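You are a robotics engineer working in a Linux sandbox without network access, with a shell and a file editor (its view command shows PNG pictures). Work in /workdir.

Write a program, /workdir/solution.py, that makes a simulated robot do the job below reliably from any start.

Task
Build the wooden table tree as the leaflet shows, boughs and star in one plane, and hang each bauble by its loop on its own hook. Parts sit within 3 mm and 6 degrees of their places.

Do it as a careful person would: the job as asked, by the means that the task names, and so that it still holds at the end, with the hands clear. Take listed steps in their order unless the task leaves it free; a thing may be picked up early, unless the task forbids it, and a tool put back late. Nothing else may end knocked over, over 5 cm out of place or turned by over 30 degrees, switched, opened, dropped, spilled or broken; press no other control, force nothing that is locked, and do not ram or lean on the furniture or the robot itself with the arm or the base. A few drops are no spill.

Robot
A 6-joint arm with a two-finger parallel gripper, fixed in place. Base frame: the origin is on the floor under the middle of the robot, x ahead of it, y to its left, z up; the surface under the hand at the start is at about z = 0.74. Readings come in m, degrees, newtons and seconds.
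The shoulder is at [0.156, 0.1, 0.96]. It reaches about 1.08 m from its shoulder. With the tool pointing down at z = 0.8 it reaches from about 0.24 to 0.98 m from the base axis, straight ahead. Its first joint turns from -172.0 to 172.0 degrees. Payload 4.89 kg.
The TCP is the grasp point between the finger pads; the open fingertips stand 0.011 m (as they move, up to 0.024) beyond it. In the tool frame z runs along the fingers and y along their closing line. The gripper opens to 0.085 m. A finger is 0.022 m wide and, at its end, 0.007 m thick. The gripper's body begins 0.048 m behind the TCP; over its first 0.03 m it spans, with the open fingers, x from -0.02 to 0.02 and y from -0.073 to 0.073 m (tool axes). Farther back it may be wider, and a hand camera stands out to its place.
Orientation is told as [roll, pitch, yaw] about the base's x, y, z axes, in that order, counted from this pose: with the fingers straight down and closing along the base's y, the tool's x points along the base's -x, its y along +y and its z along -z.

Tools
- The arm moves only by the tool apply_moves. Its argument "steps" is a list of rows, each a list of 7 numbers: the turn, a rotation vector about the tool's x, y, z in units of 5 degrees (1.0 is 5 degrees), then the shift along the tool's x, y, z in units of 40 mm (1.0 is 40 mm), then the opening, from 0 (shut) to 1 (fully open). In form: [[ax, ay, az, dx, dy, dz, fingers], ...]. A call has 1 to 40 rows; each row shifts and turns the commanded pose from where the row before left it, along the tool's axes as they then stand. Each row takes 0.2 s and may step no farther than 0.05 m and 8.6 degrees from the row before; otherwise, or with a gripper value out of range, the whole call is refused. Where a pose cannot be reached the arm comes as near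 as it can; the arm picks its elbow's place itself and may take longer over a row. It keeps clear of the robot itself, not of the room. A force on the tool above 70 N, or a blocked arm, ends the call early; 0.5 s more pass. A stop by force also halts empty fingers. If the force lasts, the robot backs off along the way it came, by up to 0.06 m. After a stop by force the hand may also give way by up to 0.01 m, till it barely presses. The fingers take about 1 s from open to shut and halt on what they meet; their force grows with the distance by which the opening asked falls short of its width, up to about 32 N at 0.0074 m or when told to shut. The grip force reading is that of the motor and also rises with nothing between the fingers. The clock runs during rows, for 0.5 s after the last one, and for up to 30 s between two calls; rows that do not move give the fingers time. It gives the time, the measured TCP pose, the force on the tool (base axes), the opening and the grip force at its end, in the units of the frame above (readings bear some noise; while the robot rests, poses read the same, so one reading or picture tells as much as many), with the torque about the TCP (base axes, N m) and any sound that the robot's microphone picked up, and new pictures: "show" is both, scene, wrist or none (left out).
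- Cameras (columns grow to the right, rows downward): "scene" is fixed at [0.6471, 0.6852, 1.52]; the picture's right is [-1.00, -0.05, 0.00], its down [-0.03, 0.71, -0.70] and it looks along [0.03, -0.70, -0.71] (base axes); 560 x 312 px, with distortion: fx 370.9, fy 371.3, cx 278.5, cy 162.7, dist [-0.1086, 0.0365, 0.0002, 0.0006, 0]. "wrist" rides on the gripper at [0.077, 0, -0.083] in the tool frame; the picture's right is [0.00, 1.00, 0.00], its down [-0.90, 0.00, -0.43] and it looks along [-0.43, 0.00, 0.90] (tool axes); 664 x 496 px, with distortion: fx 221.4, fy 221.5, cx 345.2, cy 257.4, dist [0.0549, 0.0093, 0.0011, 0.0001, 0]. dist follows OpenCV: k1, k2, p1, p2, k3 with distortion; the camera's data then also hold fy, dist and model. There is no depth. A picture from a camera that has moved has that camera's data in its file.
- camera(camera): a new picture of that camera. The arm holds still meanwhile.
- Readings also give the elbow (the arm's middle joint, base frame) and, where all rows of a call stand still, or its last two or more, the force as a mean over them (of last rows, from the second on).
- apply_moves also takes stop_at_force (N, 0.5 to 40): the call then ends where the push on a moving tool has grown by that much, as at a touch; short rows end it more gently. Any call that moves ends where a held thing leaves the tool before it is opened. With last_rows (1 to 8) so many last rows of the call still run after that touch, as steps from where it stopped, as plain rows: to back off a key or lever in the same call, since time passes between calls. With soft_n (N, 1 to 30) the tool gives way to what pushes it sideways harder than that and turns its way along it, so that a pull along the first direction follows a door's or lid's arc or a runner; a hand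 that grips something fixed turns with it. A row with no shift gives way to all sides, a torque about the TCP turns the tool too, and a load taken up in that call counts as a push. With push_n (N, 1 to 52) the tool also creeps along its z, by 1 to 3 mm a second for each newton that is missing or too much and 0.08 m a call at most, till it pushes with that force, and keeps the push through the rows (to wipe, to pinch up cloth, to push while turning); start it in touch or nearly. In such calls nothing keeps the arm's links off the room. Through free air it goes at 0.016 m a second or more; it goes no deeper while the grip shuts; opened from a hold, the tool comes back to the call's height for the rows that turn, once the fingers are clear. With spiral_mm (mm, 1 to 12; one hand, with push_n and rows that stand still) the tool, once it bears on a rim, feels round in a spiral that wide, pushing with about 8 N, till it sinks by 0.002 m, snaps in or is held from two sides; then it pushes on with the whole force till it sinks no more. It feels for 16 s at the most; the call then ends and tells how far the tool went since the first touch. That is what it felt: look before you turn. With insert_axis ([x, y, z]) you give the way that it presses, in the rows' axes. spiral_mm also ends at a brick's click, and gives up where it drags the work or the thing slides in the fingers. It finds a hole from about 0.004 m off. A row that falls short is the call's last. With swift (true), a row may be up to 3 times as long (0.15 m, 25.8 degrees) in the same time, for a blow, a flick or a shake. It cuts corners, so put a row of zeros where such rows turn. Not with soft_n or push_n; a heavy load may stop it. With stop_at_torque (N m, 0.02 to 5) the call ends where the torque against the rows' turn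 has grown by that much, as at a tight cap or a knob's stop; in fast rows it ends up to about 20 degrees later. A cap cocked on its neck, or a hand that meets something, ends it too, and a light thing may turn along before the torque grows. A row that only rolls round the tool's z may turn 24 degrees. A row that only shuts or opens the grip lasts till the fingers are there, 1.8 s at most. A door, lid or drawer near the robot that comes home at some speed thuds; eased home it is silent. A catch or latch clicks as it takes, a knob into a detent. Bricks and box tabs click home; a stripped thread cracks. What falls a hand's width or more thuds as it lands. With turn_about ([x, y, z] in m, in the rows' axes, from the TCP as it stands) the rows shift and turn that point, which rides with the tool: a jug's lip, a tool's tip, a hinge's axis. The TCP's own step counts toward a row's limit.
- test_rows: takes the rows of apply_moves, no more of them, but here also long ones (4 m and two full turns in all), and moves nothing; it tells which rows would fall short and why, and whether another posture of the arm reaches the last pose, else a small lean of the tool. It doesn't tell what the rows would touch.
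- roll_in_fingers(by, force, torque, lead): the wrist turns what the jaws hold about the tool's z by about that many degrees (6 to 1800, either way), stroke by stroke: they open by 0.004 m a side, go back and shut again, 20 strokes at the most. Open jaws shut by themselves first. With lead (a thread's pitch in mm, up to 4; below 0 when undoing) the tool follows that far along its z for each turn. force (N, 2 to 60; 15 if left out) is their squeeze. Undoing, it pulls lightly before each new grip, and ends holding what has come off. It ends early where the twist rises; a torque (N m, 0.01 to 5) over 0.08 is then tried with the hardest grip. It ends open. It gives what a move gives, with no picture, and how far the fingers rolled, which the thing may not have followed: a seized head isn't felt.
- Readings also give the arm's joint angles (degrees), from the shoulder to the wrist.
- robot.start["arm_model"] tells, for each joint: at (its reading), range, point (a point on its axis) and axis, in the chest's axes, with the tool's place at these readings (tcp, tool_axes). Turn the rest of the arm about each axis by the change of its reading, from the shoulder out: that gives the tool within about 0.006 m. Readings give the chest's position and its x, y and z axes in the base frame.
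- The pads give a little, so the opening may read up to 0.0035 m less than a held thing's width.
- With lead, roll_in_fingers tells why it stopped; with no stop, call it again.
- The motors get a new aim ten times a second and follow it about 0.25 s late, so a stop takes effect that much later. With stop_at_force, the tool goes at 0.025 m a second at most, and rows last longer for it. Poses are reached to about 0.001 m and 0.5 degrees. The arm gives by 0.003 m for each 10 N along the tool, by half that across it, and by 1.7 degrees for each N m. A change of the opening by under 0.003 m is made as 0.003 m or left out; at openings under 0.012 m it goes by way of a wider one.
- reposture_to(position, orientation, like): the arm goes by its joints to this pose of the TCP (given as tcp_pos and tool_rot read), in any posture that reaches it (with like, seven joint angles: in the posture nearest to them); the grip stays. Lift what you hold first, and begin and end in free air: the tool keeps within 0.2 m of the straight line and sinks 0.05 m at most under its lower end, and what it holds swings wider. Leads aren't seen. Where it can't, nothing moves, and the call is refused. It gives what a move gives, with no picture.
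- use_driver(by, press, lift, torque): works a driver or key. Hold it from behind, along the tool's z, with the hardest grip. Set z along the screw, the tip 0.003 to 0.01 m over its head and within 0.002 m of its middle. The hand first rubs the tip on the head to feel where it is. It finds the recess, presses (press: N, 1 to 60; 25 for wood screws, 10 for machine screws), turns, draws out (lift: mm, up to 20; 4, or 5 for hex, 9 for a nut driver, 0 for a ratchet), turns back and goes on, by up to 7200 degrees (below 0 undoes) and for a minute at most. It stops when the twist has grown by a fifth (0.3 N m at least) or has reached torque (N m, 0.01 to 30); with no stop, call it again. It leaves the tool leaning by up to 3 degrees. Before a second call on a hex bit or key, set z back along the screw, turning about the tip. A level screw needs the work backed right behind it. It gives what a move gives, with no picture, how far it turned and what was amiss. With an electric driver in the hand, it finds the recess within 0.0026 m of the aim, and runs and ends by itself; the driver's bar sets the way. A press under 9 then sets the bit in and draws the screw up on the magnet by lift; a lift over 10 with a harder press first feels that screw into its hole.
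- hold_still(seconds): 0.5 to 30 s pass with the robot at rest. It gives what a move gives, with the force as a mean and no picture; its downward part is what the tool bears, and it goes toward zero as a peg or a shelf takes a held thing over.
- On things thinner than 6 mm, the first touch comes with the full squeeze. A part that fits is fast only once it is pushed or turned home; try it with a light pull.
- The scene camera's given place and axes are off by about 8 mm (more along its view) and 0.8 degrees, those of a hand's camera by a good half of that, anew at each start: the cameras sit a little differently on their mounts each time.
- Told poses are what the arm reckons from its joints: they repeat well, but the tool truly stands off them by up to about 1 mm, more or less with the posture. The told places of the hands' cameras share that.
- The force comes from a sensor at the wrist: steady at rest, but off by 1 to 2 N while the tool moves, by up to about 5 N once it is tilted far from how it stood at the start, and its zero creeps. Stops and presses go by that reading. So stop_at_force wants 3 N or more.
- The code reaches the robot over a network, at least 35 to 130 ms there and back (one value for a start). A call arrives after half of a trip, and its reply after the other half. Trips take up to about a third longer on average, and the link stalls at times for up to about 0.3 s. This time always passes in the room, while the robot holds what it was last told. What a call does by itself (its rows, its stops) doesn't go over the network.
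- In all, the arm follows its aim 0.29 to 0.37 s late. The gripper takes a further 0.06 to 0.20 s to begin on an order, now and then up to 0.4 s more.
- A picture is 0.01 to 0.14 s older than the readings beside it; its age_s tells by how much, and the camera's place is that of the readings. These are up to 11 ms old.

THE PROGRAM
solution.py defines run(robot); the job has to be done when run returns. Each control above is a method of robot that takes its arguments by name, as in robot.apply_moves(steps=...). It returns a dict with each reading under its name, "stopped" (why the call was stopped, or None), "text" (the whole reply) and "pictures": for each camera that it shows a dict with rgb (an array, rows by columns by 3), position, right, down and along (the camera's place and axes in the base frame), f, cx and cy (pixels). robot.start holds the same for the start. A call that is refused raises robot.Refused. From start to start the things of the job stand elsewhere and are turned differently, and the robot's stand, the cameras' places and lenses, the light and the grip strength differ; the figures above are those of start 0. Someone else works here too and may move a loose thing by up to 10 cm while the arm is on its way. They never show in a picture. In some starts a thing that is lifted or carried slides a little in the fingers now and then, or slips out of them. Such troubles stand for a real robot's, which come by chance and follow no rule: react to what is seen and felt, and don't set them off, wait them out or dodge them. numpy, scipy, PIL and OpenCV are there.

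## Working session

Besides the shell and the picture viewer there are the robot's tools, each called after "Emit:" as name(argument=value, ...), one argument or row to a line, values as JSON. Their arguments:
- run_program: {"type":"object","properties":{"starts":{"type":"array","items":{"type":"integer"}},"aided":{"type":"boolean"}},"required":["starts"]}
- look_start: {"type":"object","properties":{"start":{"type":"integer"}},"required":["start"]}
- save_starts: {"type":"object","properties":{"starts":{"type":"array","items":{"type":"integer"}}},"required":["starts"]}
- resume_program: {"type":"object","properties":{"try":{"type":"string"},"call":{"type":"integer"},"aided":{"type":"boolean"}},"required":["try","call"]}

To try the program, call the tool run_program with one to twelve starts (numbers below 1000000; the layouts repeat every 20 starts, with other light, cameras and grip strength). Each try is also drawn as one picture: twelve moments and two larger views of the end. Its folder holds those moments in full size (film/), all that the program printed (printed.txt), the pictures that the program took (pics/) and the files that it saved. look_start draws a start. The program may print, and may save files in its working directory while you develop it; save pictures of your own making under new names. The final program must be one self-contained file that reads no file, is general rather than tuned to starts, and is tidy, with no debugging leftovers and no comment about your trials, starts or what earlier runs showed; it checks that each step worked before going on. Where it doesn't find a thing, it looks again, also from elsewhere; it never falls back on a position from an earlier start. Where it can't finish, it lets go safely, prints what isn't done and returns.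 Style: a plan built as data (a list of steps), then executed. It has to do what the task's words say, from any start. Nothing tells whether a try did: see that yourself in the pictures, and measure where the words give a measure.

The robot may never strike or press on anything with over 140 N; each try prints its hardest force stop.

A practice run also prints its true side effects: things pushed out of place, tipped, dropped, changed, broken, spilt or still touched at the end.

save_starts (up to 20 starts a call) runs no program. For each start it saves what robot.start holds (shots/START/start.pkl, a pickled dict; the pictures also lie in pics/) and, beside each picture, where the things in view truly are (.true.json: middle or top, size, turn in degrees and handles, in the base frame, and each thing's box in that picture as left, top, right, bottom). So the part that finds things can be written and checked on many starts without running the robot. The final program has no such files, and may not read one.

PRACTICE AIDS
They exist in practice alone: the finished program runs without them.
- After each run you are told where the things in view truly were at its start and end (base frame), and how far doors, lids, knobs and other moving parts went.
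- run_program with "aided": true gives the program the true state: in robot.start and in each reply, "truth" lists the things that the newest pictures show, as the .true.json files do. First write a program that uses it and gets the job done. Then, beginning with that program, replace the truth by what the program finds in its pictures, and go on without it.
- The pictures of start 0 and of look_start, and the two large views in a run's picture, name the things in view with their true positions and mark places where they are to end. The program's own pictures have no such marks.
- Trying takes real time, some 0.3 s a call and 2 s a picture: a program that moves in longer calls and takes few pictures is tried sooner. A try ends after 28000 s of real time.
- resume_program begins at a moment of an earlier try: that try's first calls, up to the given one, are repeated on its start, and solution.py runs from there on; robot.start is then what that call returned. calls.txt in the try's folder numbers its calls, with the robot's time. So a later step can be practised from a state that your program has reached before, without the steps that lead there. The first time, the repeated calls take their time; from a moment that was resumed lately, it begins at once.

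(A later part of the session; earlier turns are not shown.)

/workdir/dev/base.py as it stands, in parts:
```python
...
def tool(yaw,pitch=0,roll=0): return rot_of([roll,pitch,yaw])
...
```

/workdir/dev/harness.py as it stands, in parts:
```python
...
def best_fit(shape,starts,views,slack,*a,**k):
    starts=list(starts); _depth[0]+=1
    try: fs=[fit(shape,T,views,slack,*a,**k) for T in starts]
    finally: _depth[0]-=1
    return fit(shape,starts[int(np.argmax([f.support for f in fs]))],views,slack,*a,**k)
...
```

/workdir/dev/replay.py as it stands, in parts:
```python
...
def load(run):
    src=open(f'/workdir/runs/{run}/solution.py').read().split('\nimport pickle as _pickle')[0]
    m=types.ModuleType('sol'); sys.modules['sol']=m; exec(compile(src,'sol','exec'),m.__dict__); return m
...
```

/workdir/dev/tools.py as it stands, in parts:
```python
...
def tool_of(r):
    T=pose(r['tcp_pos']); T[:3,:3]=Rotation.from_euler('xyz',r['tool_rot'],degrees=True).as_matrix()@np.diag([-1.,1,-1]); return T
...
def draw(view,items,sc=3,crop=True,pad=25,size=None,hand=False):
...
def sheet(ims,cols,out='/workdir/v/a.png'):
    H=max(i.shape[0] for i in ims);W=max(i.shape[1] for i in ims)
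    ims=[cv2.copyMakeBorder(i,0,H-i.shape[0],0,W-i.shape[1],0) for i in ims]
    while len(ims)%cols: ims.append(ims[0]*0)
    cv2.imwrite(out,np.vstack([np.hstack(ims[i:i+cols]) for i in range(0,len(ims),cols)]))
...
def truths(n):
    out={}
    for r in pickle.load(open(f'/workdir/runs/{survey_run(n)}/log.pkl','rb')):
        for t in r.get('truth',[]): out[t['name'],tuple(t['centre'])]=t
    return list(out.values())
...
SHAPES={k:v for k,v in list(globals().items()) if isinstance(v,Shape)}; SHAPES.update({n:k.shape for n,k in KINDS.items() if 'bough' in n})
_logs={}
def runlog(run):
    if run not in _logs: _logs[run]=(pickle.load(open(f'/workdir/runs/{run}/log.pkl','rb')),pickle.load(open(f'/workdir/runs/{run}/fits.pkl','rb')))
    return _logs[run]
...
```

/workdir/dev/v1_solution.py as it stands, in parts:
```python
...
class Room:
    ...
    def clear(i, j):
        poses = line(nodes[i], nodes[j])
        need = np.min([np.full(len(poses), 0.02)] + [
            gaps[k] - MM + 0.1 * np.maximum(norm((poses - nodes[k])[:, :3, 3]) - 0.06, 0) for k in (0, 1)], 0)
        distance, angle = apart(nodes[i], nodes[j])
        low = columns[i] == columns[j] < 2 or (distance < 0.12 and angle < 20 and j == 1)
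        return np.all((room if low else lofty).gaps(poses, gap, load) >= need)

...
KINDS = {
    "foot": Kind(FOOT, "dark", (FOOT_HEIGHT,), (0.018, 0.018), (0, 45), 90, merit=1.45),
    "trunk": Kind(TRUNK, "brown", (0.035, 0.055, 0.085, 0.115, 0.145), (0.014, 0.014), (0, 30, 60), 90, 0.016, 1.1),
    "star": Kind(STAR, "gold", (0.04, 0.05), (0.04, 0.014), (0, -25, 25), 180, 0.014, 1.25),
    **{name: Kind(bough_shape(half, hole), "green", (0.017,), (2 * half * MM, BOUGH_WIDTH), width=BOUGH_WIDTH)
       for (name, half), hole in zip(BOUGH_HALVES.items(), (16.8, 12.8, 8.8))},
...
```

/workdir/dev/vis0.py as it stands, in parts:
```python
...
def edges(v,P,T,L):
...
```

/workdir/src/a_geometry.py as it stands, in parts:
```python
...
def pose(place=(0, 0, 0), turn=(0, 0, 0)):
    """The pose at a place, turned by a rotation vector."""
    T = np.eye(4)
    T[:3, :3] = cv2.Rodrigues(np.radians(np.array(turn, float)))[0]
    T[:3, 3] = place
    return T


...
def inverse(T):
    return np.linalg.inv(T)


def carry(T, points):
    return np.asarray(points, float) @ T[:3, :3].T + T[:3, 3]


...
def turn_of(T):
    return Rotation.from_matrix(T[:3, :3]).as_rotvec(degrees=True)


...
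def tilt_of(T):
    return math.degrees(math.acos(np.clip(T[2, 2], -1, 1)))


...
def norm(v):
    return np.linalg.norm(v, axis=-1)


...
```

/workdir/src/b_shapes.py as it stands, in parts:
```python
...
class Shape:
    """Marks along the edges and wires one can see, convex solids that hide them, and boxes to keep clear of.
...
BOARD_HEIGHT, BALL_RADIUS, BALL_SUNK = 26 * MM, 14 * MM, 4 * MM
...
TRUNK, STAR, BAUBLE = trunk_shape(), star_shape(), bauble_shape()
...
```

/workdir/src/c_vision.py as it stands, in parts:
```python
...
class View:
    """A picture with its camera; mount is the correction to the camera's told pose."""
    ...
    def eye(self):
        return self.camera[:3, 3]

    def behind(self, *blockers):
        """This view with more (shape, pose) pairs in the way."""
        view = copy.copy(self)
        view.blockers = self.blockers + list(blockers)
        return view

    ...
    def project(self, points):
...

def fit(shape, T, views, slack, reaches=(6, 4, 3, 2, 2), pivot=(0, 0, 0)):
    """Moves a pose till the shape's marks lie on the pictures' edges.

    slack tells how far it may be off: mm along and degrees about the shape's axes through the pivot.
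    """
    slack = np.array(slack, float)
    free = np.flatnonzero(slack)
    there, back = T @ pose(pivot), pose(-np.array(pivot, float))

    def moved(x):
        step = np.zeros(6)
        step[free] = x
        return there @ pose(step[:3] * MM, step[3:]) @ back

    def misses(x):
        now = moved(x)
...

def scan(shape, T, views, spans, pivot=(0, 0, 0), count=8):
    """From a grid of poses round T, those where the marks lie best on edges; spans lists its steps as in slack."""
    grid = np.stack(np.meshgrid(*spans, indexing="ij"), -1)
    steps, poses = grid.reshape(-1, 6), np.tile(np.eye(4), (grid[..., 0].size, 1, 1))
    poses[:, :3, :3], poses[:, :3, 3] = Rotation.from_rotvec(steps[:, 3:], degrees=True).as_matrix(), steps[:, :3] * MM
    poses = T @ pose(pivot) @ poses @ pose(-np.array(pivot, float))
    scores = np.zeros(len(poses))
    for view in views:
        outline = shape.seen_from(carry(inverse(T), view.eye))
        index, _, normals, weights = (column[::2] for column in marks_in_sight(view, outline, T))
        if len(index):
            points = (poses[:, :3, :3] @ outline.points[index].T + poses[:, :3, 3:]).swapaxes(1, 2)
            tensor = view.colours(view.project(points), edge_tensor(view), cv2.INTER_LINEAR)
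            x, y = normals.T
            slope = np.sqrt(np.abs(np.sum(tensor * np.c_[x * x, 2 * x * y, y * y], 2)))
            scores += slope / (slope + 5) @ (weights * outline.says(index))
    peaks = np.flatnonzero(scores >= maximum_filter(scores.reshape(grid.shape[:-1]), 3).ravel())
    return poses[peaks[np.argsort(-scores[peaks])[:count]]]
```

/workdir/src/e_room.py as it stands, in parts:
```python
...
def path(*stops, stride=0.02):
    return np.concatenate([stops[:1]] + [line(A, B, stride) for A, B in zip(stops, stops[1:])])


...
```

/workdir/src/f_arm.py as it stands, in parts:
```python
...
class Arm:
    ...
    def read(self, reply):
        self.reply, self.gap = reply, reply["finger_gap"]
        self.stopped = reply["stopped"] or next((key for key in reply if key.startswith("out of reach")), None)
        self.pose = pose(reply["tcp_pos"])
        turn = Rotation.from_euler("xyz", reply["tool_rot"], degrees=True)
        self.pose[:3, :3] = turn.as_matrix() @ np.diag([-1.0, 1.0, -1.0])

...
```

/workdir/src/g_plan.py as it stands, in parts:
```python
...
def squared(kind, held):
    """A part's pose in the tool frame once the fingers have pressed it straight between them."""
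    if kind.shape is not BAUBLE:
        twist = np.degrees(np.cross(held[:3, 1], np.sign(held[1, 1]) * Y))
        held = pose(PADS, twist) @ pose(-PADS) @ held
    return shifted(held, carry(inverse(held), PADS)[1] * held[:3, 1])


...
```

```bash
cd /workdir; cat dev/harness.py; cat dev/db.sh dev/tr.sh; cat dev/tools.py; cat dev/show.py; cat /tmp/f.py 2>/dev/null | head -60; ls runs | head -100; ls dev
```

```text
import pickle as _pickle, time as _time, traceback as _tb
np.set_printoptions(precision=2,suppress=True,linewidth=200)
_trace=open('trace.txt','w')
def _t(*a): print(*a,file=_trace,flush=True)
def _sp(T): return f"{np.round(T[:3,3]*1000,2)} yaw {yaw_of(T):.2f} up {np.round(np.degrees(T[:2,2]),2)}"
class _Spy:
    def __init__(s,robot): s._r=robot; s.log=[dict(robot.start,call='start',n=0)]; s.start=robot.start; s.Refused=robot.Refused; s.n=0; s.seen={}; s.fits=[]
    def __getattr__(s,name):
        f=getattr(s._r,name)
        def call(**kw):
            r=f(**kw); s.n+=1
            s.log.append(dict(r,call=name,n=s.n,args={k:v for k,v in kw.items()}))
            opts={k:v for k,v in kw.items() if k!='steps'}
            if name=='apply_moves': _t(f"    #{s.n} t={r['time']} {len(kw['steps'])}r {opts or ''} {np.round(np.array(r['tcp_pos'])*1000,1)} F{r['contact_force']} gap {r['finger_gap']} {r['stopped'] or ''} {[v for k,v in r.items() if k.startswith('out of reach')] or ''} {r.get('sound') or ''}")
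            return r
        return call
_names={id(v):k for k,v in globals().items() if isinstance(v,Shape)}; _names.update({id(k.shape):n for n,k in KINDS.items() if 'bough' in n})
_fit=fit; _depth=[0]
def fit(shape,T,views,slack,*a,**k):
    f=_fit(shape,T,views,slack,*a,**k)
    if not _depth[0]:
        D=inverse(T)@f.pose; _t(f"  fit{len(SPY.fits)} {_names.get(id(shape))} v{len(views)} sup {f.support:.2f} moved {D[:3,3]*1000} {turn_of(D)} doubt {f.doubt} -> {_sp(f.pose)}")
        SPY.fits.append(dict(shape=_names.get(id(shape)),T=T,slack=slack,a=a,k=k,pose=f.pose,support=f.support,views=[(v.n,v.camera,[(_names.get(id(s)),P) for s,P in v.blockers[1:]]) for v in views]))
    return f
_bf=best_fit
def best_fit(shape,starts,views,slack,*a,**k):
    starts=list(starts); _depth[0]+=1
    try: fs=[fit(shape,T,views,slack,*a,**k) for T in starts]
    finally: _depth[0]-=1
    return fit(shape,starts[int(np.argmax([f.support for f in fs]))],views,slack,*a,**k)
_vi=View.__init__
def _vinit(self,*a,**k): _vi(self,*a,**k); self.n=SPY.n
View.__init__=_vinit
def _quiet(f):
    def g(*a,**k):
        _depth[0]+=1; t=_time.time()
        try: r=f(*a,**k)
        finally: _depth[0]-=1
        _t(f"  {f.__name__} {_names.get(id(getattr(a[0],'shape',None)),'')} {'None' if r is None else _sp(r) if isinstance(r,np.ndarray) else ''} {_time.time()-t:.1f}s"); return r
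    return g
find,find_board,find_leaflet=_quiet(find),_quiet(find_board),_quiet(find_leaflet)
_bw=best_way
def best_way(step,things,stances,holds):
    t=_time.time(); r=_bw(step,things,stances,holds)
    if _depth[0]: return r
    _t(f"  way {step.part} {'None' if r is None else f'cost {r[0]:.2f} n{len(r[1])} lean {180-tilt_of(r[2]):.0f} grip {r[2][:3,3]*1000} att {turn_of(r[3])}'} {_time.time()-t:.1f}s"); return r
def _traced(cls,name):
    f=getattr(cls,name)
    def g(self,*a,**k):
        _t(f"== {name} {getattr(a[0],'part',a[0] if isinstance(a[0],str) else '') if a else ''} after #{SPY.n}")
        try: return f(self,*a,**k)
        except Trouble as e: _t(f"!! {name}: {e}"); raise
    setattr(cls,name,g)
for _n in ('survey','take','seat','hang','let_go','search','recover','inspect','finish','put_back'):
    if hasattr(Job,_n): _traced(Job,_n)
_cp=Job.choose_plane
def _cpq(self):
    _depth[0]+=1
    try: _cp(self)
    finally: _depth[0]-=1
Job.choose_plane=_cpq
_cl=Job.check_load
def _clq(self,name,*views):
    h=self.load[1]; r=_cl(self,name,*views); D=inverse(h)@self.load[1]; _t(f"  load {'SLID' if abs(D[2,3])>.002 else ''} {D[:3,3]*1000} {turn_of(D)}"); return r
Job.check_load=_clq
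_run=run
def run(robot):
    spy=_Spy(robot); globals()['SPY']=spy; t=_time.time()
    try: _run(spy)
    except Exception: _t(_tb.format_exc()); raise
    finally:
        _pickle.dump(spy.log,open('log.pkl','wb')); _pickle.dump(spy.fits,open('fits.pkl','wb')); _t(f'real {_time.time()-t:.0f}s cpu {_time.process_time():.0f}s')
#!/bin/bash
cd /workdir; cat src/*.py dev/harness.py > solution.py
#!/bin/bash
# tr.sh run from_pattern [lines]
awk -v p="$2" '$0~p{f=1} f' /workdir/runs/$1/trace.txt | sed "s/stopped in row \([0-9]*\): the force on the tool changed.*/STOP\1/; s/{.stop_at_force.: [0-9.]*/sf/; s/.show.: .wrist./pic/; s/doubt \[[^]]*\]//; s/[{},]//g; s/  */ /g" | cut -c1-170 | head -${3:-60}
import sys,pickle,glob,os,json
sys.path.insert(0,'/workdir/dev')
for f in sorted(glob.glob('/workdir/src/*.py')): exec(compile(open(f).read(),f,'exec'),globals())
np.set_printoptions(precision=2,suppress=True,linewidth=180)
def tool_of(r):
    T=pose(r['tcp_pos']); T[:3,:3]=Rotation.from_euler('xyz',r['tool_rot'],degrees=True).as_matrix()@np.diag([-1.,1,-1]); return T
def loadviews(run,mount):
    return [View(r['pictures']['wrist'],mount,tool_of(r),r['finger_gap']) for r in pickle.load(open(f'/workdir/runs/{run}/log.pkl','rb')) if isinstance(r,dict) and r.get('pictures') and 'wrist' in r['pictures']]
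def draw(view,items,sc=3,crop=True,pad=25,size=None,hand=False):
    im=np.ascontiguousarray(view.image.astype(np.uint8)[...,::-1]); im=(255*(im/255.)**0.8).astype(np.uint8)
    im=cv2.resize(im,None,fx=sc,fy=sc,interpolation=cv2.INTER_CUBIC); allp=[]
    for shape,T in items:
        idx,px,n,w=marks_in_sight(view,shape.seen_from(carry(inverse(T),view.eye)),T); allp.append(px)
        for p in px: cv2.circle(im,tuple(np.round(((p+.5)*sc-.5)*16).astype(int)),16,(255,0,255),-1,cv2.LINE_AA,4)
    if hand:
        s,T=view.blockers[0]
        for c in s.corners:
            P=carry(T,c); P=np.concatenate([a+(b-a)*np.linspace(0,1,12)[:,None] for a in P for b in P]); P=P[(P-view.eye)@view.camera[:3,2]>0.01]
            cv2.polylines(im,[cv2.convexHull((view.project(P)*sc).astype(np.int32))],True,(0,255,255),1)
    if crop and allp and len(np.concatenate(allp)):
        p=np.concatenate(allp); c=(p.min(0)+p.max(0))/2; h=(p.max(0)-p.min(0)).max()/2+pad
        im=cv2.getRectSubPix(im,(int(2*h*sc),int(2*h*sc)),tuple(float(x) for x in c*sc))
    if size: im=cv2.resize(im,(size,int(size*im.shape[0]/im.shape[1])),interpolation=cv2.INTER_AREA)
    return im
def sheet(ims,cols,out='/workdir/v/a.png'):
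    H=max(i.shape[0] for i in ims);W=max(i.shape[1] for i in ims)
    ims=[cv2.copyMakeBorder(i,0,H-i.shape[0],0,W-i.shape[1],0) for i in ims]
    while len(ims)%cols: ims.append(ims[0]*0)
    cv2.imwrite(out,np.vstack([np.hstack(ims[i:i+cols]) for i in range(0,len(ims),cols)]))
def sp(T): return f"{np.round(T[:3,3]*1000,2)} yaw {yaw_of(T):.2f} up {np.round(np.degrees(T[:2,2]),2)}"
def survey_run(n): return [os.path.basename(p) for p in glob.glob(f'/workdir/runs/00[789]_start{n}')][0]
def survey(n,mount=None): return loadviews(survey_run(n),mount)
def truths(n):
    out={}
    for r in pickle.load(open(f'/workdir/runs/{survey_run(n)}/log.pkl','rb')):
        for t in r.get('truth',[]): out[t['name'],tuple(t['centre'])]=t
    return list(out.values())
def true_of(ts,name): return [t for t in ts if name in t['name']]
SHAPES={k:v for k,v in list(globals().items()) if isinstance(v,Shape)}; SHAPES.update({n:k.shape for n,k in KINDS.items() if 'bough' in n})
_logs={}
def runlog(run):
    if run not in _logs: _logs[run]=(pickle.load(open(f'/workdir/runs/{run}/log.pkl','rb')),pickle.load(open(f'/workdir/runs/{run}/fits.pkl','rb')))
    return _logs[run]
def fitviews(run,i):
    L,F=runlog(run); f=F[i]; V=[]
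    for n,cam,bl in f['views']:
        r=L[n]; v=View(r['pictures']['wrist'],None,tool_of(r),r['finger_gap']); v.camera=cam; v.n=n; V.append(v.behind(*[(SHAPES[s],P) for s,P in bl if s]))
    return f,V
exec(open('/workdir/dev/tools.py').read())
# show.py size cols run:fit[:view] ...   (size<0: whole picture)
size,cols=int(sys.argv[1]),int(sys.argv[2]); ims=[]; run=None
for a in sys.argv[3:]:
    p=a.split(':')
    if '_' in p[0]: run=p.pop(0)
    f,V=fitviews(run,int(p[0]))
    for v in (V if len(p)<2 else [V[int(p[1])]]):
        im=np.ascontiguousarray(draw(v,[(SHAPES[f['shape']],f['pose'])],sc=4 if size>0 else 2,crop=size>0,size=abs(size))[::-1,::-1]); cv2.putText(im,f"{p[0]} #{v.n} {f['support']:.2f}",(3,14),0,0.5,(255,255,0),1); ims.append(im)
sheet(ims,cols)
import sys
src=open('/workdir/dev/t16.py').read().replace("range(int(sys.argv[1]),20,2)","map(int,sys.argv[1:])")
exec(src)
002_start0
003_start0
004_start0
005_start0
006_start0
007_start0
007_start1
007_start3
007_start4
008_start10
008_start11
008_start2
008_start5
008_start6
008_start7
008_start8
008_start9
009_start12
009_start13
009_start14
009_start15
009_start16
009_start17
009_start18
009_start19
010_start0
011_start1
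011_start2
011_start4
011_start5
012_start2
013_start2
014_start1
015_start2
015_start3
015_start4
015_start5
016_start5
017_start10
017_start11
017_start12
017_start13
017_start6
017_start7
017_start8
017_start9
018_start14
018_start15
018_start16
018_start17
019_start23
019_start24
019_start25
019_start26
019_start27
019_start28
019_start33
019_start34
019_start35
019_start36
019_start37
019_start38
020_start24
020_start30
base.py
cal0.py
db.sh
e1.py
e2.py
eye0.npy
harness.py
lay.py
meas0.py
meas1.py
mont.py
mounts.pkl
replay.py
show.py
t1.py
t10.py
t11.py
t12.py
t13.py
t14.py
t15.py
t16.py
t17.py
t18.py
t19.py
t2.py
t20.py
t21.py
t22.py
t23.py
t24.py
t25.py
t26.py
t27.py
t28.py
t29.py
t3.py
t30.py
t31.py
t32.py
t33.py
t34.py
t35.py
t4.py
t5.py
t6.py
t7.py
t8.py
t9.py
tools.py
tr.sh
v1_solution.py
vis0.py
x1.py
x2.py
x3.py
x4.py
x5.py
x6.py
x7.py
x8.py
x_common.py
xb.sh
```

```bash
cd /workdir; cat dev/replay.py dev/t32.py dev/t33.py dev/t35.py dev/x7.py
```

```text
import sys,pickle,os,types
# replays a logged run through its own solution.py and saves every route() question
def load(run):
    src=open(f'/workdir/runs/{run}/solution.py').read().split('\nimport pickle as _pickle')[0]
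    m=types.ModuleType('sol'); sys.modules['sol']=m; exec(compile(src,'sol','exec'),m.__dict__); return m
class Done(Exception): pass
class Fake:
    class Refused(Exception): pass
    def __init__(s,run): s.L=pickle.load(open(f'/workdir/runs/{run}/log.pkl','rb')); s.start=s.L[0]; s.n=0
    def __getattr__(s,name):
        def call(**kw):
            s.n+=1
            if s.n>=len(s.L): raise Done
            return s.L[s.n]
        return call
if __name__=='__main__':
  for run in sys.argv[1:]:
    m=load(run); R=Fake(run); Q=[]; r0=m.route
    names={id(v):k for k,v in m.__dict__.items() if isinstance(v,m.Shape)}; names.update({id(k.shape):n for n,k in m.KINDS.items() if 'bough' in n})
    def route(things,start,goal,gap,load):
        r=r0(things,start,goal,gap,load); Q.append(dict(n=R.n,things=[(names[id(s)],T) for s,T in things],start=start,goal=goal,gap=gap,load=load and (names[id(load[0])],load[1]),ok=r is not None)); return r
    m.route=route
    try: m.run(R)
    except Done: pass
    pickle.dump(Q,open(f'/workdir/runs/{run}/routes.pkl','wb'))
exec(open('dev/tools.py').read())
import re
# in-hand estimate against truth, at each check_load
for run in sys.argv[1:]:
    L,F=runlog(run); last=None; out=[]
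    T=open(f'runs/{run}/trace.txt').read().split('\n'); fits=[]
    for l in T:
        m=re.match(r'  fit(\d+) ',l)
        if m: fits.append(int(m[1]))
        m=re.match(r'  load (SLID)? ?\[(.*?)\]',l)
        if m:
            c=[F[i] for i in fits[-2:] if tuple(F[i]['slack'][:2]) in ((.3,1.5),(2,2),(.5,2),(1.5,2))]
            f=c[-1] if len(c)==1 or c[-1]['support']>c[0]['support']+.08 else c[0]
            n=f['views'][-1][0]; tool=tool_of(L[n]); P=tool@f['pose']; h={'TRUNK':.133,'STAR':.0363,'BAUBLE':.0094}.get(f['shape'],.017)
            cen=carry(P,h*Z); tr=min(L[n]['truth'],key=lambda t:norm(np.array(t['centre'])-cen)+(0 if f['shape'][:4].lower() in t['name'] and 'block' not in t['name'] else 1))
            e=(cen-tr['centre'])@P[:3,:3]*1000
            if norm(e)>2.2 or m[1] or f['support']<.65: out.append(f"#{n} {f['shape'][:4]} {f['support']:.2f} e{np.round(e,1)} t{tilt_of(P):.0f}/{tr['tilt']}{' S' if m[1] else ''}".replace('  ',' '))
            fits=[]
    print(run,' | '.join(out))
exec(open('/workdir/dev/tools.py').read())
# true in-hand poses over time (centre in the tool frame, tilt, yaw) for each grasp, shown only where it changed
for run in sys.argv[1:]:
    L=pickle.load(open(f'/workdir/runs/{run}/log.pkl','rb')); first=None; last=None
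    for r in L:
        held=r['call']=='apply_moves' and r['args']['steps'][-1][6]==0 and r['finger_gap']>0.005
        if not held:
            if r.get('pictures') and 'truth' in r: prev=r
            first=None; continue
        if not r.get('pictures'): continue
        T=tool_of(r); pad=carry(T,PADS)
        key={0.024:'bough',0.016:'trunk',0.014:'star',0.028:'bauble'}; w=min(key,key=lambda k:abs(k-r['finger_gap']-.0002))
        pick=lambda r,pad:min([t for t in r['truth'] if key[w] in t['name'] and 'board' not in t['name'] and 'block' not in t['name']] or [None],key=lambda t:0 if t is None else norm(np.array(t['centre'])-pad))
        t=pick(r,pad)
        if t is None or norm(np.array(t['centre'])-pad)>0.06: continue
        if first is None:
            T0=tool_of(prev); t0=pick(prev,carry(T0,PADS)); first=last=(carry(inverse(T0),t0['centre'])*1000,t0['tilt'])
        c=carry(inverse(T),t['centre'])*1000
        if norm(c-last[0])>2.4: print(run,r['n'],t['name'],'d tool',(c-first[0]).round(1),'d world',(T[:3,:3]@(c-first[0])).round(1),'tilt',t['tilt'],'lean %.0f'%(180-tilt_of(T)),'was lean %.0f'%(180-tilt_of(T0))); last=(c,t['tilt'])
exec(open('/workdir/dev/tools.py').read())
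import re,collections
D=[]
for run in ('020_start24','020_start30'):
    c=collections.Counter()
    for P,t in pickle.load(open(f'/workdir/runs/{run}/rows.pkl','rb')):
        m=re.search(r'\(row (\d+): ([^;]*);',t); c[m[2] if m else t[:30]]+=1
        k=int(m[1]) if m else len(P)
        D.append((run,P[:k],P[k] if m else None,m and m[2]))
    print(run,c)
if __name__=='__main__':
    im=np.full((700,1400,3),255,np.uint8)
    for run,ok,bad,why in D:
        J=posture(ok)[0]
        for j,T in zip(J,ok):
            cv2.circle(im,(int(420+3.6*j[0]),int(350-4*j[1])),1,(0,170,0),-1)
            w=T[:3,3]-HAND_LENGTH*T[:3,2]-SHOULDER; cv2.circle(im,(int(750+1000*norm(w[:2])),int(550-1000*w[2])),1,(0,170,0),-1)
    for run,ok,bad,why in D:
        if bad is not None:
            j=posture(bad[None])[0][0]; col=(0,0,255) if '24' in run else (255,0,0); cv2.circle(im,(int(420+3.6*j[0]),int(350-4*j[1])),3,col,-1)
            w=bad[:3,3]-HAND_LENGTH*bad[:3,2]-SHOULDER; cv2.circle(im,(int(750+1000*norm(w[:2])),int(550-1000*w[2])),3,col,-1)
    for a in range(-100,61,20): cv2.putText(im,str(a),(int(420+3.6*a),690),0,.4,(0,0,0))
    for a in range(-80,81,20): cv2.putText(im,str(a),(5,350-4*a),0,.4,(0,0,0))
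    for a in range(0,7): cv2.putText(im,str(a/10),(750+100*a,690),0,.4,(0,0,0)); cv2.putText(im,str((a-1)/10),(720,650-100*a),0,.4,(0,0,0))
    cv2.imwrite('/workdir/v/a.png',im)
def _x(robot):
    job=Job(robot); job.survey(); rng=np.random.default_rng(int(robot.start['tcp_pos'][0]*1e4)); a=job.arm; drops=[]
    f=job.where('foot')
    for step in PLAN[:5]+PLAN[5::2]:
        try:
            if step.part=='trunk': W=dict(job.things)
            frame=f@pose((0,0,.006)); 
            job.things.setdefault('_',(Shape().block((0,1),(0,1),(0,1)),frame))
            job.take(Step('seat',step.part,'_',(0,0,0.2),0.2,0.2) if step.action=='seat' else Step('seat',step.part,'_',(0,0,0.15),0.1,0.1))
            top={'trunk':0.83}.get(step.part,0.95 if step.action=='hang' else 1.03)
            goal=tool_pose((*(f[:2,3]+(rng.uniform(-.1,.1,2) if step.action=='hang' else 0)),top+(0.115 if step.part=='trunk' else .03)),bearing(f[:3,3])+rng.uniform(-70,70),180-tilt_of(a.pose))
            P=path(a.pose,*job.way_to(goal)); k=int(len(P)*rng.uniform(.15,.95))
            a.go(*P[1:k:3],P[k],stride=.06); T=a.pose@job.load[1]; a.fingers(0.05); job.load=None; a.move(rest=5)
            n0=SPY.n; V=job.views_round(np.r_[T[:2,3],TABLE],(-45,0,45))
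            drops.append(dict(part=step.part,at=T,views=[v.n for v in V],mount=a.mount,things={k:(_names.get(id(s)),P) for k,(s,P) in job.things.items() if k!='_'}))
            t=[t for t in a.reply['truth'] if step.part.split()[0] in t['name'] and 'block' not in t['name'] and 'capless' not in t['name']]
            _t('DROP',step.part,T[:3,3].round(3),[(x['centre'],x['yaw'],x['tilt'],x['foot_top_z']) for x in t])
        except Exception as e: _t('fail',step.part,_tb.format_exc()); job.load=None
    _pickle.dump(drops,open('drops.pkl','wb'))
_run=_x
```

```bash
cd /workdir; cat > dev/t36.py <<'EOF'
exec(open('/workdir/dev/tools.py').read())
# all in-hand bauble fits, with truth
C=[]
for run in sorted(os.path.basename(p) for p in glob.glob('/workdir/runs/01[579]_start*')):
    L,F=runlog(run)
    for i,f in enumerate(F):
        if f['shape']=='BAUBLE' and tuple(f['slack'][:2])==(.3,1.5):
            n=f['views'][-1][0]; tool=tool_of(L[n]); cen=carry(tool@f['pose'],.0094*Z)
            tr=min([t for t in L[n]['truth'] if 'bauble' in t['name']],key=lambda t:norm(np.array(t['centre'])-cen))
            # the pose at grasp: the last take fit before
            j=max(k for k in range(i) if F[k]['shape']=='BAUBLE' and tuple(F[k]['slack'][:2])==(4,4) and len(F[k]['views'])==3)
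            held=squared(KINDS['red bauble 1'],inverse(tool_of(L[F[j]['views'][-1][0]]))@F[j]['pose'])
            V=[]
            for m,cam,bl in f['views']:
                V.append((dict(L[m]['pictures']['wrist']),tool_of(L[m]),L[m]['finger_gap'],cam,bl))
            C.append(dict(run=run,i=i,n=n,tool=tool,truth=tr,held=held,old=f['pose'],sup=f['support'],V=V))
    _logs.clear()
pickle.dump(C,open('/tmp/inhand.pkl','wb')); print(len(C))
for c in C:
    t=carry(inverse(c['tool']),c['truth']['centre']); d=(t-carry(c['held'],.0094*Z))*1000; e=(t-carry(c['old'],.0094*Z))*1000
    if norm(d)>3.5 or norm(e)>2.5 or c['sup']<.62: print(c['run'],c['i'],c['n'],c['truth']['name'],'slide',d.round(1),'err',e.round(1),'sup %.2f'%c['sup'],c['truth']['tilt'])
print({t['name'] for n in range(20) for t in truths(n)})
EOF
python3 dev/t36.py; grep -h DROP runs/018_start*/trace.txt | cut -c1-220
```

```text
167
017_start12 58 110 looped red bauble slide [ 0.2  1.5 -5. ] err [ 2.2  0.7 -1.5] sup 0.67 10
017_start12 60 112 looped red bauble slide [ 0.4  1.8 -4.9] err [ 2.8  0.5 -0.8] sup 0.61 1
017_start12 65 122 looped red bauble slide [ 1.3  1.3 -3.9] err [ 2.   0.2 -2. ] sup 0.67 6
017_start12 67 124 looped red bauble slide [ 1.6  1.2 -4.1] err [ 2.2  0.1 -2.3] sup 0.67 0
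017_start9 61 110 looped red bauble slide [ 1.6 -1.1 -2.4] err [ 1.4  0.1 -2.6] sup 0.74 19
017_start9 87 160 looped blue bauble slide [ 0.9 -0.2 -2.4] err [ 0.8  0.5 -2.4] sup 0.66 5
017_start9 89 162 looped blue bauble slide [ 1.4 -0.4 -2.6] err [ 1.3  0.6 -2.5] sup 0.63 2
019_start23 73 143 looped silver bauble slide [ 0.5 -0.4 -9.6] err [ 2.7 -0.2 -4.7] sup 0.47 8
019_start23 74 146 looped silver bauble slide [ 1.3 -0.8 -9.4] err [ 3.5 -0.8 -4.5] sup 0.47 8
019_start23 75 149 looped silver bauble slide [ 0.3 -0.1 -9.1] err [ 2.6 -0.5 -4. ] sup 0.42 8
019_start25 58 118 looped red bauble slide [ 0.9  1.7 -8.4] err [ -1.5   1.3 -15.2] sup 0.43 10
019_start25 59 121 looped red bauble slide [ 1.1  2.6 -8.1] err [ -1.2   2.1 -14.6] sup 0.39 10
019_start25 60 124 looped red bauble slide [ 1.2  2.2 -7.7] err [ -1.2   1.7 -14.5] sup 0.43 10
019_start25 61 127 looped red bauble slide [ 0.5  1.7 -8. ] err [ -1.3   2.  -13.1] sup 0.40 10
019_start27 58 106 looped red bauble slide [ 0.5 -0.1 -1.6] err [ 0.7  0.7 -1.2] sup 0.60 12
019_start27 65 118 looped red bauble slide [ 0.1  0.5 -3.3] err [ 0.8 -0.5 -2.1] sup 0.62 5
019_start27 67 120 looped red bauble slide [-0.6  0.8 -3.5] err [ 0.8 -0.2 -1.3] sup 0.67 1
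019_start28 58 112 looped red bauble slide [ 1.3 -2.2 -2.5] err [ 1.9 -1.8 -1.7] sup 0.74 18
019_start28 60 114 looped red bauble slide [ 1.6 -1.9 -2.6] err [ 2.2 -1.  -1.8] sup 0.67 14
019_start28 74 138 looped silver bauble slide [ 1.4 -0.5 -0.5] err [ 2.  -2.2  0.3] sup 0.77 1
019_start28 90 167 looped blue bauble slide [ 1.3  0.5 -1.2] err [ 1.6 -2.1 -0.6] sup 0.78 1
019_start35 90 183 looped blue bauble slide [ 1.4  0.8 -0.2] err [ 0.5  0.3 -1.2] sup 0.61 10
019_start35 92 185 looped blue bauble slide [ 2.3  0.6 -0.8] err [ 1.2 -0.5 -2.1] sup 0.67 11
019_start36 59 108 looped red bauble slide [ 2.9 -0.6 -0.3] err [ 2.5 -0.9 -0.7] sup 0.78 13
019_start37 68 121 looped red bauble slide [-1.2  1.2 -2.9] err [-0.5 -0.3 -1.4] sup 0.59 1
{'tree leaflet', 'tree star', 'looped silver bauble', 'trunk holder block', 'stepped tree trunk', 'capless gold bauble', 'looped blue bauble', 'pen pot', 'dimpled bauble board', 'medium fir bough', 'looped red bauble', 'round tree foot', 'short fir bough', 'long fir bough'}
DROP red bauble 1 [ 0.5  -0.27  0.93] [([0.467, -0.268, 0.75], -40.0, 114, [0.725, 0.775]), ([0.28, -0.284, 0.785], -134.0, 0, [0.762, 0.809])]
DROP silver bauble 1 [ 0.5  -0.23  0.92] [([0.393, 0.253, 0.011], 80.0, 106, [-0.013, 0.036]), ([0.32, -0.323, 0.785], -134.0, 0, [0.762, 0.809])]
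DROP red bauble 1 [ 0.43 -0.25  0.88] [([0.408, -0.154, 0.751], 167.0, 108, [0.725, 0.777]), ([0.358, -0.321, 0.785], -135.0, 0, [0.762, 0.809])]
DROP silver bauble 1 [ 0.47 -0.26  0.92] [([0.465, -0.26, 0.763], 178.0, 27, [0.734, 0.791]), ([0.398, -0.361, 0.785], -135.0, 0, [0.762, 0.809])]
DROP silver bauble 1 [ 0.56 -0.15  0.86] [([0.556, -0.111, 0.751], -93.0, 109, [0.724, 0.777]), ([0.472, -0.184, 0.785], -157.0, 0, [0.762, 0.809])]
DROP blue bauble 1 [ 0.59 -0.19  0.89] [([0.581, -0.191, 0.767], -105.0, 85, [0.748, 0.785]), ([0.495, -0.235, 0.785], -157.0, 0, [0.762, 0.809])]
DROP medium bough [0.61 0.23 0.84] [([0.603, 0.215, 0.757], -7.0, 0, [0.74, 0.774])]
DROP blue bauble 1 [ 0.62 -0.09  0.91] [([0.619, -0.056, 0.786], 44.0, 113, [0.761, 0.812]), ([0.67, -0.246, 0.785], -73.0, 0, [0.762, 0.809])]
```

```bash
cd /workdir; cat > dev/t37.py <<'EOF'
exec(open('/workdir/dev/tools.py').read())
import time
C=pickle.load(open('/tmp/inhand.pkl','rb'))
def vs(c):
    V=[]
    for pic,tool,gap,cam,bl in c['V']:
        v=View(pic,None,tool,gap); v.camera=cam; v.blockers=[(v.blockers[0][0],np.eye(4))]; V.append(v.behind(*[(SHAPES[s],P) for s,P in bl if s]))
    return V
BALL=Shape(BALL_RADIUS)
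def new(held,views):
    along=np.arange(-14,14.1,1.0)
    ball=best_fit(BALL,[held,*scan(BALL,held,views,(along,[0],along,[0],[0],[0]),count=5)],views,(1.5,1,2,0,0,0),(3,2,2))
    starts=[ball.pose@pose(turn=(roll,pitch,0)) for roll in (0,-9,9,-18,18) for pitch in (0,-12,12)]
    return ball,best_fit(BAUBLE,starts,views,(0.5,1,1,6,4,8),(4,3,2,2))
if __name__=='__main__':
  E=[];t0=time.time()
  for k,c in enumerate(C):
    if k%int(sys.argv[1]) and c['sup']>.63: continue
    ball,f=new(c['held'],vs(c))
    t=carry(inverse(c['tool']),c['truth']['centre']); d=(t-carry(c['held'],.0094*Z))*1000; e=(t-carry(c['old'],.0094*Z))*1000; e2=(t-carry(f.pose,.0094*Z))*1000
    E.append((norm(e),norm(e2),c['sup'],f.support))
    if norm(d)>3.5 or norm(e2)>2.5 or f.support<.62: print(k,c['run'],c['truth']['name'][7:10],'slide',d.round(1),'old',e.round(1),'%.2f'%c['sup'],'new',e2.round(1),'%.2f %.2f'%(ball.support,f.support),'ball',(carry(inverse(c['held']),ball.pose[:3,3])*1000).round(1),turn_of(inverse(c['held'])@f.pose).round(0),'tilt %.0f/%d'%(tilt_of(c['tool']@f.pose),c['truth']['tilt']))
  print(len(E),np.median(E,0),time.time()-t0)
EOF
python3 dev/t37.py 4
```

```text
24 017_start12 red slide [ 0.2  1.5 -5. ] old [ 2.2  0.7 -1.5] 0.67 new [ 1.9  0.7 -0.9] 0.77 0.82 ball [-0.7 -0.7  4.3] [-9.  2.  0.] tilt 10/10
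25 017_start12 red slide [ 0.4  1.8 -4.9] old [ 2.8  0.5 -0.8] 0.61 new [ 3.3  0.4 -1.1] 0.62 0.63 ball [-1.3  0.   5.3] [-10.  12.   0.] tilt 12/1
32 017_start12 blu slide [0.1 0.3 0.7] old [0.6 1.  1.5] 0.87 new [ 2.6  0.9 -1. ] 0.83 0.80 ball [ 3.  -0.6 -0.4] [-0.  1.  0.] tilt 1/1
53 017_start9 blu slide [ 1.4 -0.4 -2.6] old [ 1.3  0.6 -2.5] 0.63 new [ 2.7  0.7 -3.4] 0.77 0.78 ball [-0.5 -0.1  0.1] [ 6. 12.  0.] tilt 11/2
61 019_start23 sil slide [ 0.5 -0.4 -9.6] old [ 2.7 -0.2 -4.7] 0.47 new [-0.2 -0.3 -0. ] 0.84 0.73 ball [-4.8  0.2  8.5] [1. 0. 0.] tilt 9/8
62 019_start23 sil slide [ 1.3 -0.8 -9.4] old [ 3.5 -0.8 -4.5] 0.47 new [ 1.5 -1.  -0.5] 0.81 0.71 ball [-3.7  0.4  8.1] [1. 1. 0.] tilt 9/8
63 019_start23 sil slide [ 0.3 -0.1 -9.1] old [ 2.6 -0.5 -4. ] 0.42 new [-0.1 -0.6  0.2] 0.74 0.60 ball [-4.5  0.5  8.5] [ 1.  1. -0.] tilt 8/8
64 019_start25 red slide [ 0.9  1.7 -8.4] old [ -1.5   1.3 -15.2] 0.43 new [ 1.2  1.1 -0.5] 0.86 0.77 ball [-2.6 -1.   7.4] [-9.  4. -0.] tilt 11/10
65 019_start25 red slide [ 1.1  2.6 -8.1] old [ -1.2   2.1 -14.6] 0.39 new [1.2 1.7 0.2] 0.81 0.77 ball [-2.8 -0.7  7.7] [-10.   3.  -0.] tilt 11/10
66 019_start25 red slide [ 1.2  2.2 -7.7] old [ -1.2   1.7 -14.5] 0.43 new [0.7 1.6 1.2] 0.87 0.75 ball [-3.7 -0.9  8.1] [-9.  2. -0.] tilt 10/10
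67 019_start25 red slide [ 0.5  1.7 -8. ] old [ -1.3   2.  -13.1] 0.40 new [0.1 1.1 0.6] 0.86 0.75 ball [-3.3 -0.9  8. ] [-9.  2. -1.] tilt 10/10
72 019_start26 sil slide [-0.5  0.4  0.1] old [-0.6 -0.6 -0.1] 0.77 new [-2.2 -0.6  1.6] 0.76 0.79 ball [-2.4  0.8  0.5] [-1.  1.  0.] tilt 1/1
82 019_start27 red slide [ 0.1  0.5 -3.3] old [ 0.8 -0.5 -2.1] 0.62 new [ 3.6 -0.4 -4.8] 0.67 0.65 ball [2.  0.1 0.5] [-5. 12.  1.] tilt 12/5
92 019_start28 red slide [ 1.3 -2.2 -2.5] old [ 1.9 -1.8 -1.7] 0.74 new [ 1.7 -1.8 -1.4] 0.79 0.71 ball [-0.3  0.7  1.1] [ 7. -1. -0.] tilt 18/18
100 019_start28 blu slide [ 1.6  0.9 -1. ] old [ 1.9 -1.4 -0.6] 0.73 new [ 2.  -1.4 -0.6] 0.90 0.76 ball [-0.   0.6  0.7] [-10.   1.  -0.] tilt 10/10
128 019_start35 blu slide [ 0.2  0.9 -2.2] old [ 0.8 -0.1 -1.3] 0.76 new [ 2.7 -0.  -2.9] 0.85 0.81 ball [0.5 0.1 0.9] [-5. 12. -0.] tilt 13/5
144 019_start37 red slide [-0.1  0.8 -2.8] old [ 0.6  0.2 -1.4] 0.74 new [ 1.6  0.1 -1.9] 0.86 0.83 ball [-0.6 -0.2  1.7] [-5. 11. -0.] tilt 12/5
145 019_start37 red slide [-1.2  1.2 -2.9] old [-0.5 -0.3 -1.4] 0.59 new [-0.4  1.3 -1.3] 0.74 0.61 ball [-0.1 -0.1  1.7] [ 1. -0.  0.] tilt 5/1
147 019_start37 sil slide [ 0.8  0.8 -1.2] old [ 1.1 -0.1 -0.7] 0.62 new [ 2.1 -0.2 -1.9] 0.68 0.64 ball [1.6 0.3 0.1] [-4. -0.  0.] tilt 0/0
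152 019_start37 blu slide [-1.7 -0.  -1.1] old [-0.9  0.1  0.1] 0.79 new [ 2.2 -0.5 -3.5] 0.79 0.71 ball [ 2.6 -0.2  0.1] [-4. 12. -1.] tilt 13/1
160 019_start38 sil slide [-0.7 -2.  -1. ] old [ 0.2 -0.2  0.3] 0.86 new [ 3.  -0.1 -2.7] 0.83 0.88 ball [ 2.3 -0.6  0.7] [ 8. 12.  0.] tilt 14/8
54 [1.51 1.45 0.71 0.78] 39.113173961639404
```

```bash
cd /workdir; python3 - <<'EOF'
import re
p='src/c_vision.py'; s=open(p).read()
s=s.replace('''def fit(shape, T, views, slack, reaches=(6, 4, 3, 2, 2), pivot=(0, 0, 0)):
    """Moves a pose till the shape's marks lie on the pictures' edges.

    slack tells how far it may be off: mm along and degrees about the shape's axes through the pivot.
    """''','''def fit(shape, T, views, slack, reaches=(6, 4, 3, 2, 2), about=np.eye(4)):
    """Moves a pose till the shape's marks lie on the pictures' edges.

    slack tells how far it may be off: mm along and degrees about the axes of a frame, given in the shape's own.
    """''')
s=s.replace("there, back = T @ pose(pivot), pose(-np.array(pivot, float))","there, back = T @ about, inverse(about)")
s=s.replace("def scan(shape, T, views, spans, pivot=(0, 0, 0), count=8):","def scan(shape, T, views, spans, about=np.eye(4), count=8):")
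s=s.replace("poses = T @ pose(pivot) @ poses @ pose(-np.array(pivot, float))","poses = T @ about @ poses @ inverse(about)")
open(p,'w').write(s)
p='dev/t37.py'; s=open(p).read()
a=s.index('def new'); b=s.index("if __name__")
s=s[:a]+'''def new(held,views):
    about=inverse(held)@pose(held[:3,3])
    ball=best_fit(BALL,[held,*scan(BALL,held,views,([0],[0],np.arange(-18,8.1),[0],[0],[0]),about,4)],views,(float(sys.argv[2]),1,2,0,0,0),(3,2,2),about)
    starts=[ball.pose@pose(turn=roll*X) for roll in (0,-8,8,-16,16)]
    return ball,best_fit(BAUBLE,starts,views,(0.3,1,1,6,float(sys.argv[3]),8),(4,3,2,2))
'''+s[b:]
open(p,'w').write(s)
EOF
python3 dev/t37.py 2 0.3 1 & python3 dev/t37.py 2 0.6 3 | tail -1; wait
```

```text
24 017_start12 red slide [ 0.2  1.5 -5. ] old [ 2.2  0.7 -1.5] 0.67 new [0.4 0.9 0.9] 0.83 0.86 ball [-3.  -0.8  5.3] [-9. -0. -1.] tilt 10/10
25 017_start12 red slide [ 0.4  1.8 -4.9] old [ 2.8  0.5 -0.8] 0.61 new [0.1 0.3 2.3] 0.61 0.61 ball [-4.   0.3  6.6] [-9. -0. -0.] tilt 1/1
26 017_start12 red slide [ 1.3  1.3 -3.9] old [ 2.   0.2 -2. ] 0.67 new [ 1.2  0.2 -1.4] 0.56 0.68 ball [-0.9  0.1  2.4] [-6.  0.  1.] tilt 6/6
52 017_start9 blu slide [ 0.9 -0.2 -2.4] old [ 0.8  0.5 -2.4] 0.66 new [ 0.7  0.5 -2.4] 0.76 0.65 ball [-0.1  0.  -0.1] [ 5.  0. -1.] tilt 5/5
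53 017_start9 blu slide [ 1.4 -0.4 -2.6] old [ 1.3  0.6 -2.5] 0.63 new [ 1.4  0.6 -2.7] 0.74 0.58 ball [ 0.1 -0.3 -0.2] [4. 0. 0.] tilt 1/2
54 017_start9 blu slide [ 0.8 -0.3 -1.7] old [ 0.7 -0.9 -1.8] 0.71 new [ 0.7 -1.5 -1.9] 0.84 0.69 ball [ 0.1  0.6 -0.2] [-4. -0. -0.] tilt 4/1
61 019_start23 sil slide [ 0.5 -0.4 -9.6] old [ 2.7 -0.2 -4.7] 0.47 new [ 0.4 -0.4 -0.6] 0.88 0.73 ball [-3.8  0.3  8. ] [ 1.  0. -1.] tilt 9/8
62 019_start23 sil slide [ 1.3 -0.8 -9.4] old [ 3.5 -0.8 -4.5] 0.47 new [ 1.3 -0.9 -0.4] 0.79 0.72 ball [-3.7  0.4  8.2] [ 2.  0. -0.] tilt 9/8
63 019_start23 sil slide [ 0.3 -0.1 -9.1] old [ 2.6 -0.5 -4. ] 0.42 new [ 0.2 -0.6 -0.3] 0.69 0.62 ball [-3.7  0.6  8. ] [1. 0. 1.] tilt 9/8
64 019_start25 red slide [ 0.9  1.7 -8.4] old [ -1.5   1.3 -15.2] 0.43 new [ 0.6  0.5 -0.5] 0.87 0.66 ball [-2.8 -1.   7.6] [-13.  -0.  -1.] tilt 14/10
65 019_start25 red slide [ 1.1  2.6 -8.1] old [ -1.2   2.1 -14.6] 0.39 new [0.8 1.2 0. ] 0.87 0.68 ball [-2.8 -0.7  7.7] [-13.  -0.  -1.] tilt 14/10
66 019_start25 red slide [ 1.2  2.2 -7.7] old [ -1.2   1.7 -14.5] 0.43 new [1.  0.9 0.1] 0.81 0.63 ball [-2.7 -0.8  7.5] [-13.  -0.  -1.] tilt 14/10
67 019_start25 red slide [ 0.5  1.7 -8. ] old [ -1.3   2.  -13.1] 0.40 new [0.1 0.6 0.1] 0.83 0.69 ball [-2.9 -0.9  7.7] [-13.  -0.  -1.] tilt 14/10
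92 019_start28 red slide [ 1.3 -2.2 -2.5] old [ 1.9 -1.8 -1.7] 0.74 new [ 1.4 -1.8 -1.1] 0.79 0.72 ball [-0.9  0.7  1.2] [ 7. -0. -0.] tilt 18/18
106 019_start34 red slide [-0.5  1.3 -1.5] old [0.4 0.6 0. ] 0.77 new [-0.3  0.7  0.9] 0.53 0.59 ball [-1.1 -0.6  2.3] [-8. -0. -1.] tilt 8/7
126 019_start35 blu slide [ 1.4  0.8 -0.2] old [ 0.5  0.3 -1.2] 0.61 new [ 1.2  0.2 -1.6] 0.49 0.51 ball [ 0.6 -0.3 -1.3] [-6.  0.  1.] tilt 9/10
130 019_start36 red slide [ 2.3 -0.3 -0.5] old [ 2.1 -0.7 -0.8] 0.66 new [ 2.3 -0.7 -1.1] 0.73 0.63 ball [ 0.3  0.6 -0.6] [1. 0. 0.] tilt 13/14
145 019_start37 red slide [-1.2  1.2 -2.9] old [-0.5 -0.3 -1.4] 0.59 new [-1.1  1.3 -0.2] 0.77 0.53 ball [-1.2 -0.1  2.3] [ 0. -0.  0.] tilt 5/1
147 019_start37 sil slide [ 0.8  0.8 -1.2] old [ 1.1 -0.1 -0.7] 0.62 new [ 0.8 -0.2 -0.3] 0.58 0.53 ball [-0.4  0.2  0.8] [-5.  0.  0.] tilt 1/0
164 019_start38 blu slide [-0.3 -0.3 -0.6] old [0.2 0.6 0.2] 0.70 new [-0.4  2.9  0.4] 0.74 0.75 ball [-0.6 -0.   1.2] [19.  0.  0.] tilt 14/1
92 [1.37 1.23 0.76 0.75] 30.777340173721313
92 [1.37 1.19 0.76 0.77] 43.30314755439758
```

```bash
cd /workdir; cat > /tmp/s.py <<'EOF'
import sys; ks=list(map(int,sys.argv[1:])); sys.argv=['',1,'0.6','3']; __name__='x'
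exec(open('/workdir/dev/t37.py').read())
ims=[]
for k in ks:
    c=C[k]; V=vs(c); ball,f=new(c['held'],V)
    for items in ([],[(BAUBLE,f.pose)]):
        v=V[-1]; im=draw(v,items,sc=3,crop=False); p=(v.project(carry(f.pose,.008*Z))*3); im=cv2.getRectSubPix(im,(330,390),tuple(map(float,p)))[::-1,::-1].copy(); cv2.putText(im,f"{k} {f.support:.2f}",(3,14),0,0.5,(255,255,0),1); ims.append(im)
sheet(ims,4)
EOF
python3 /tmp/s.py 164 126 145 65
```

```text
(no output)
```

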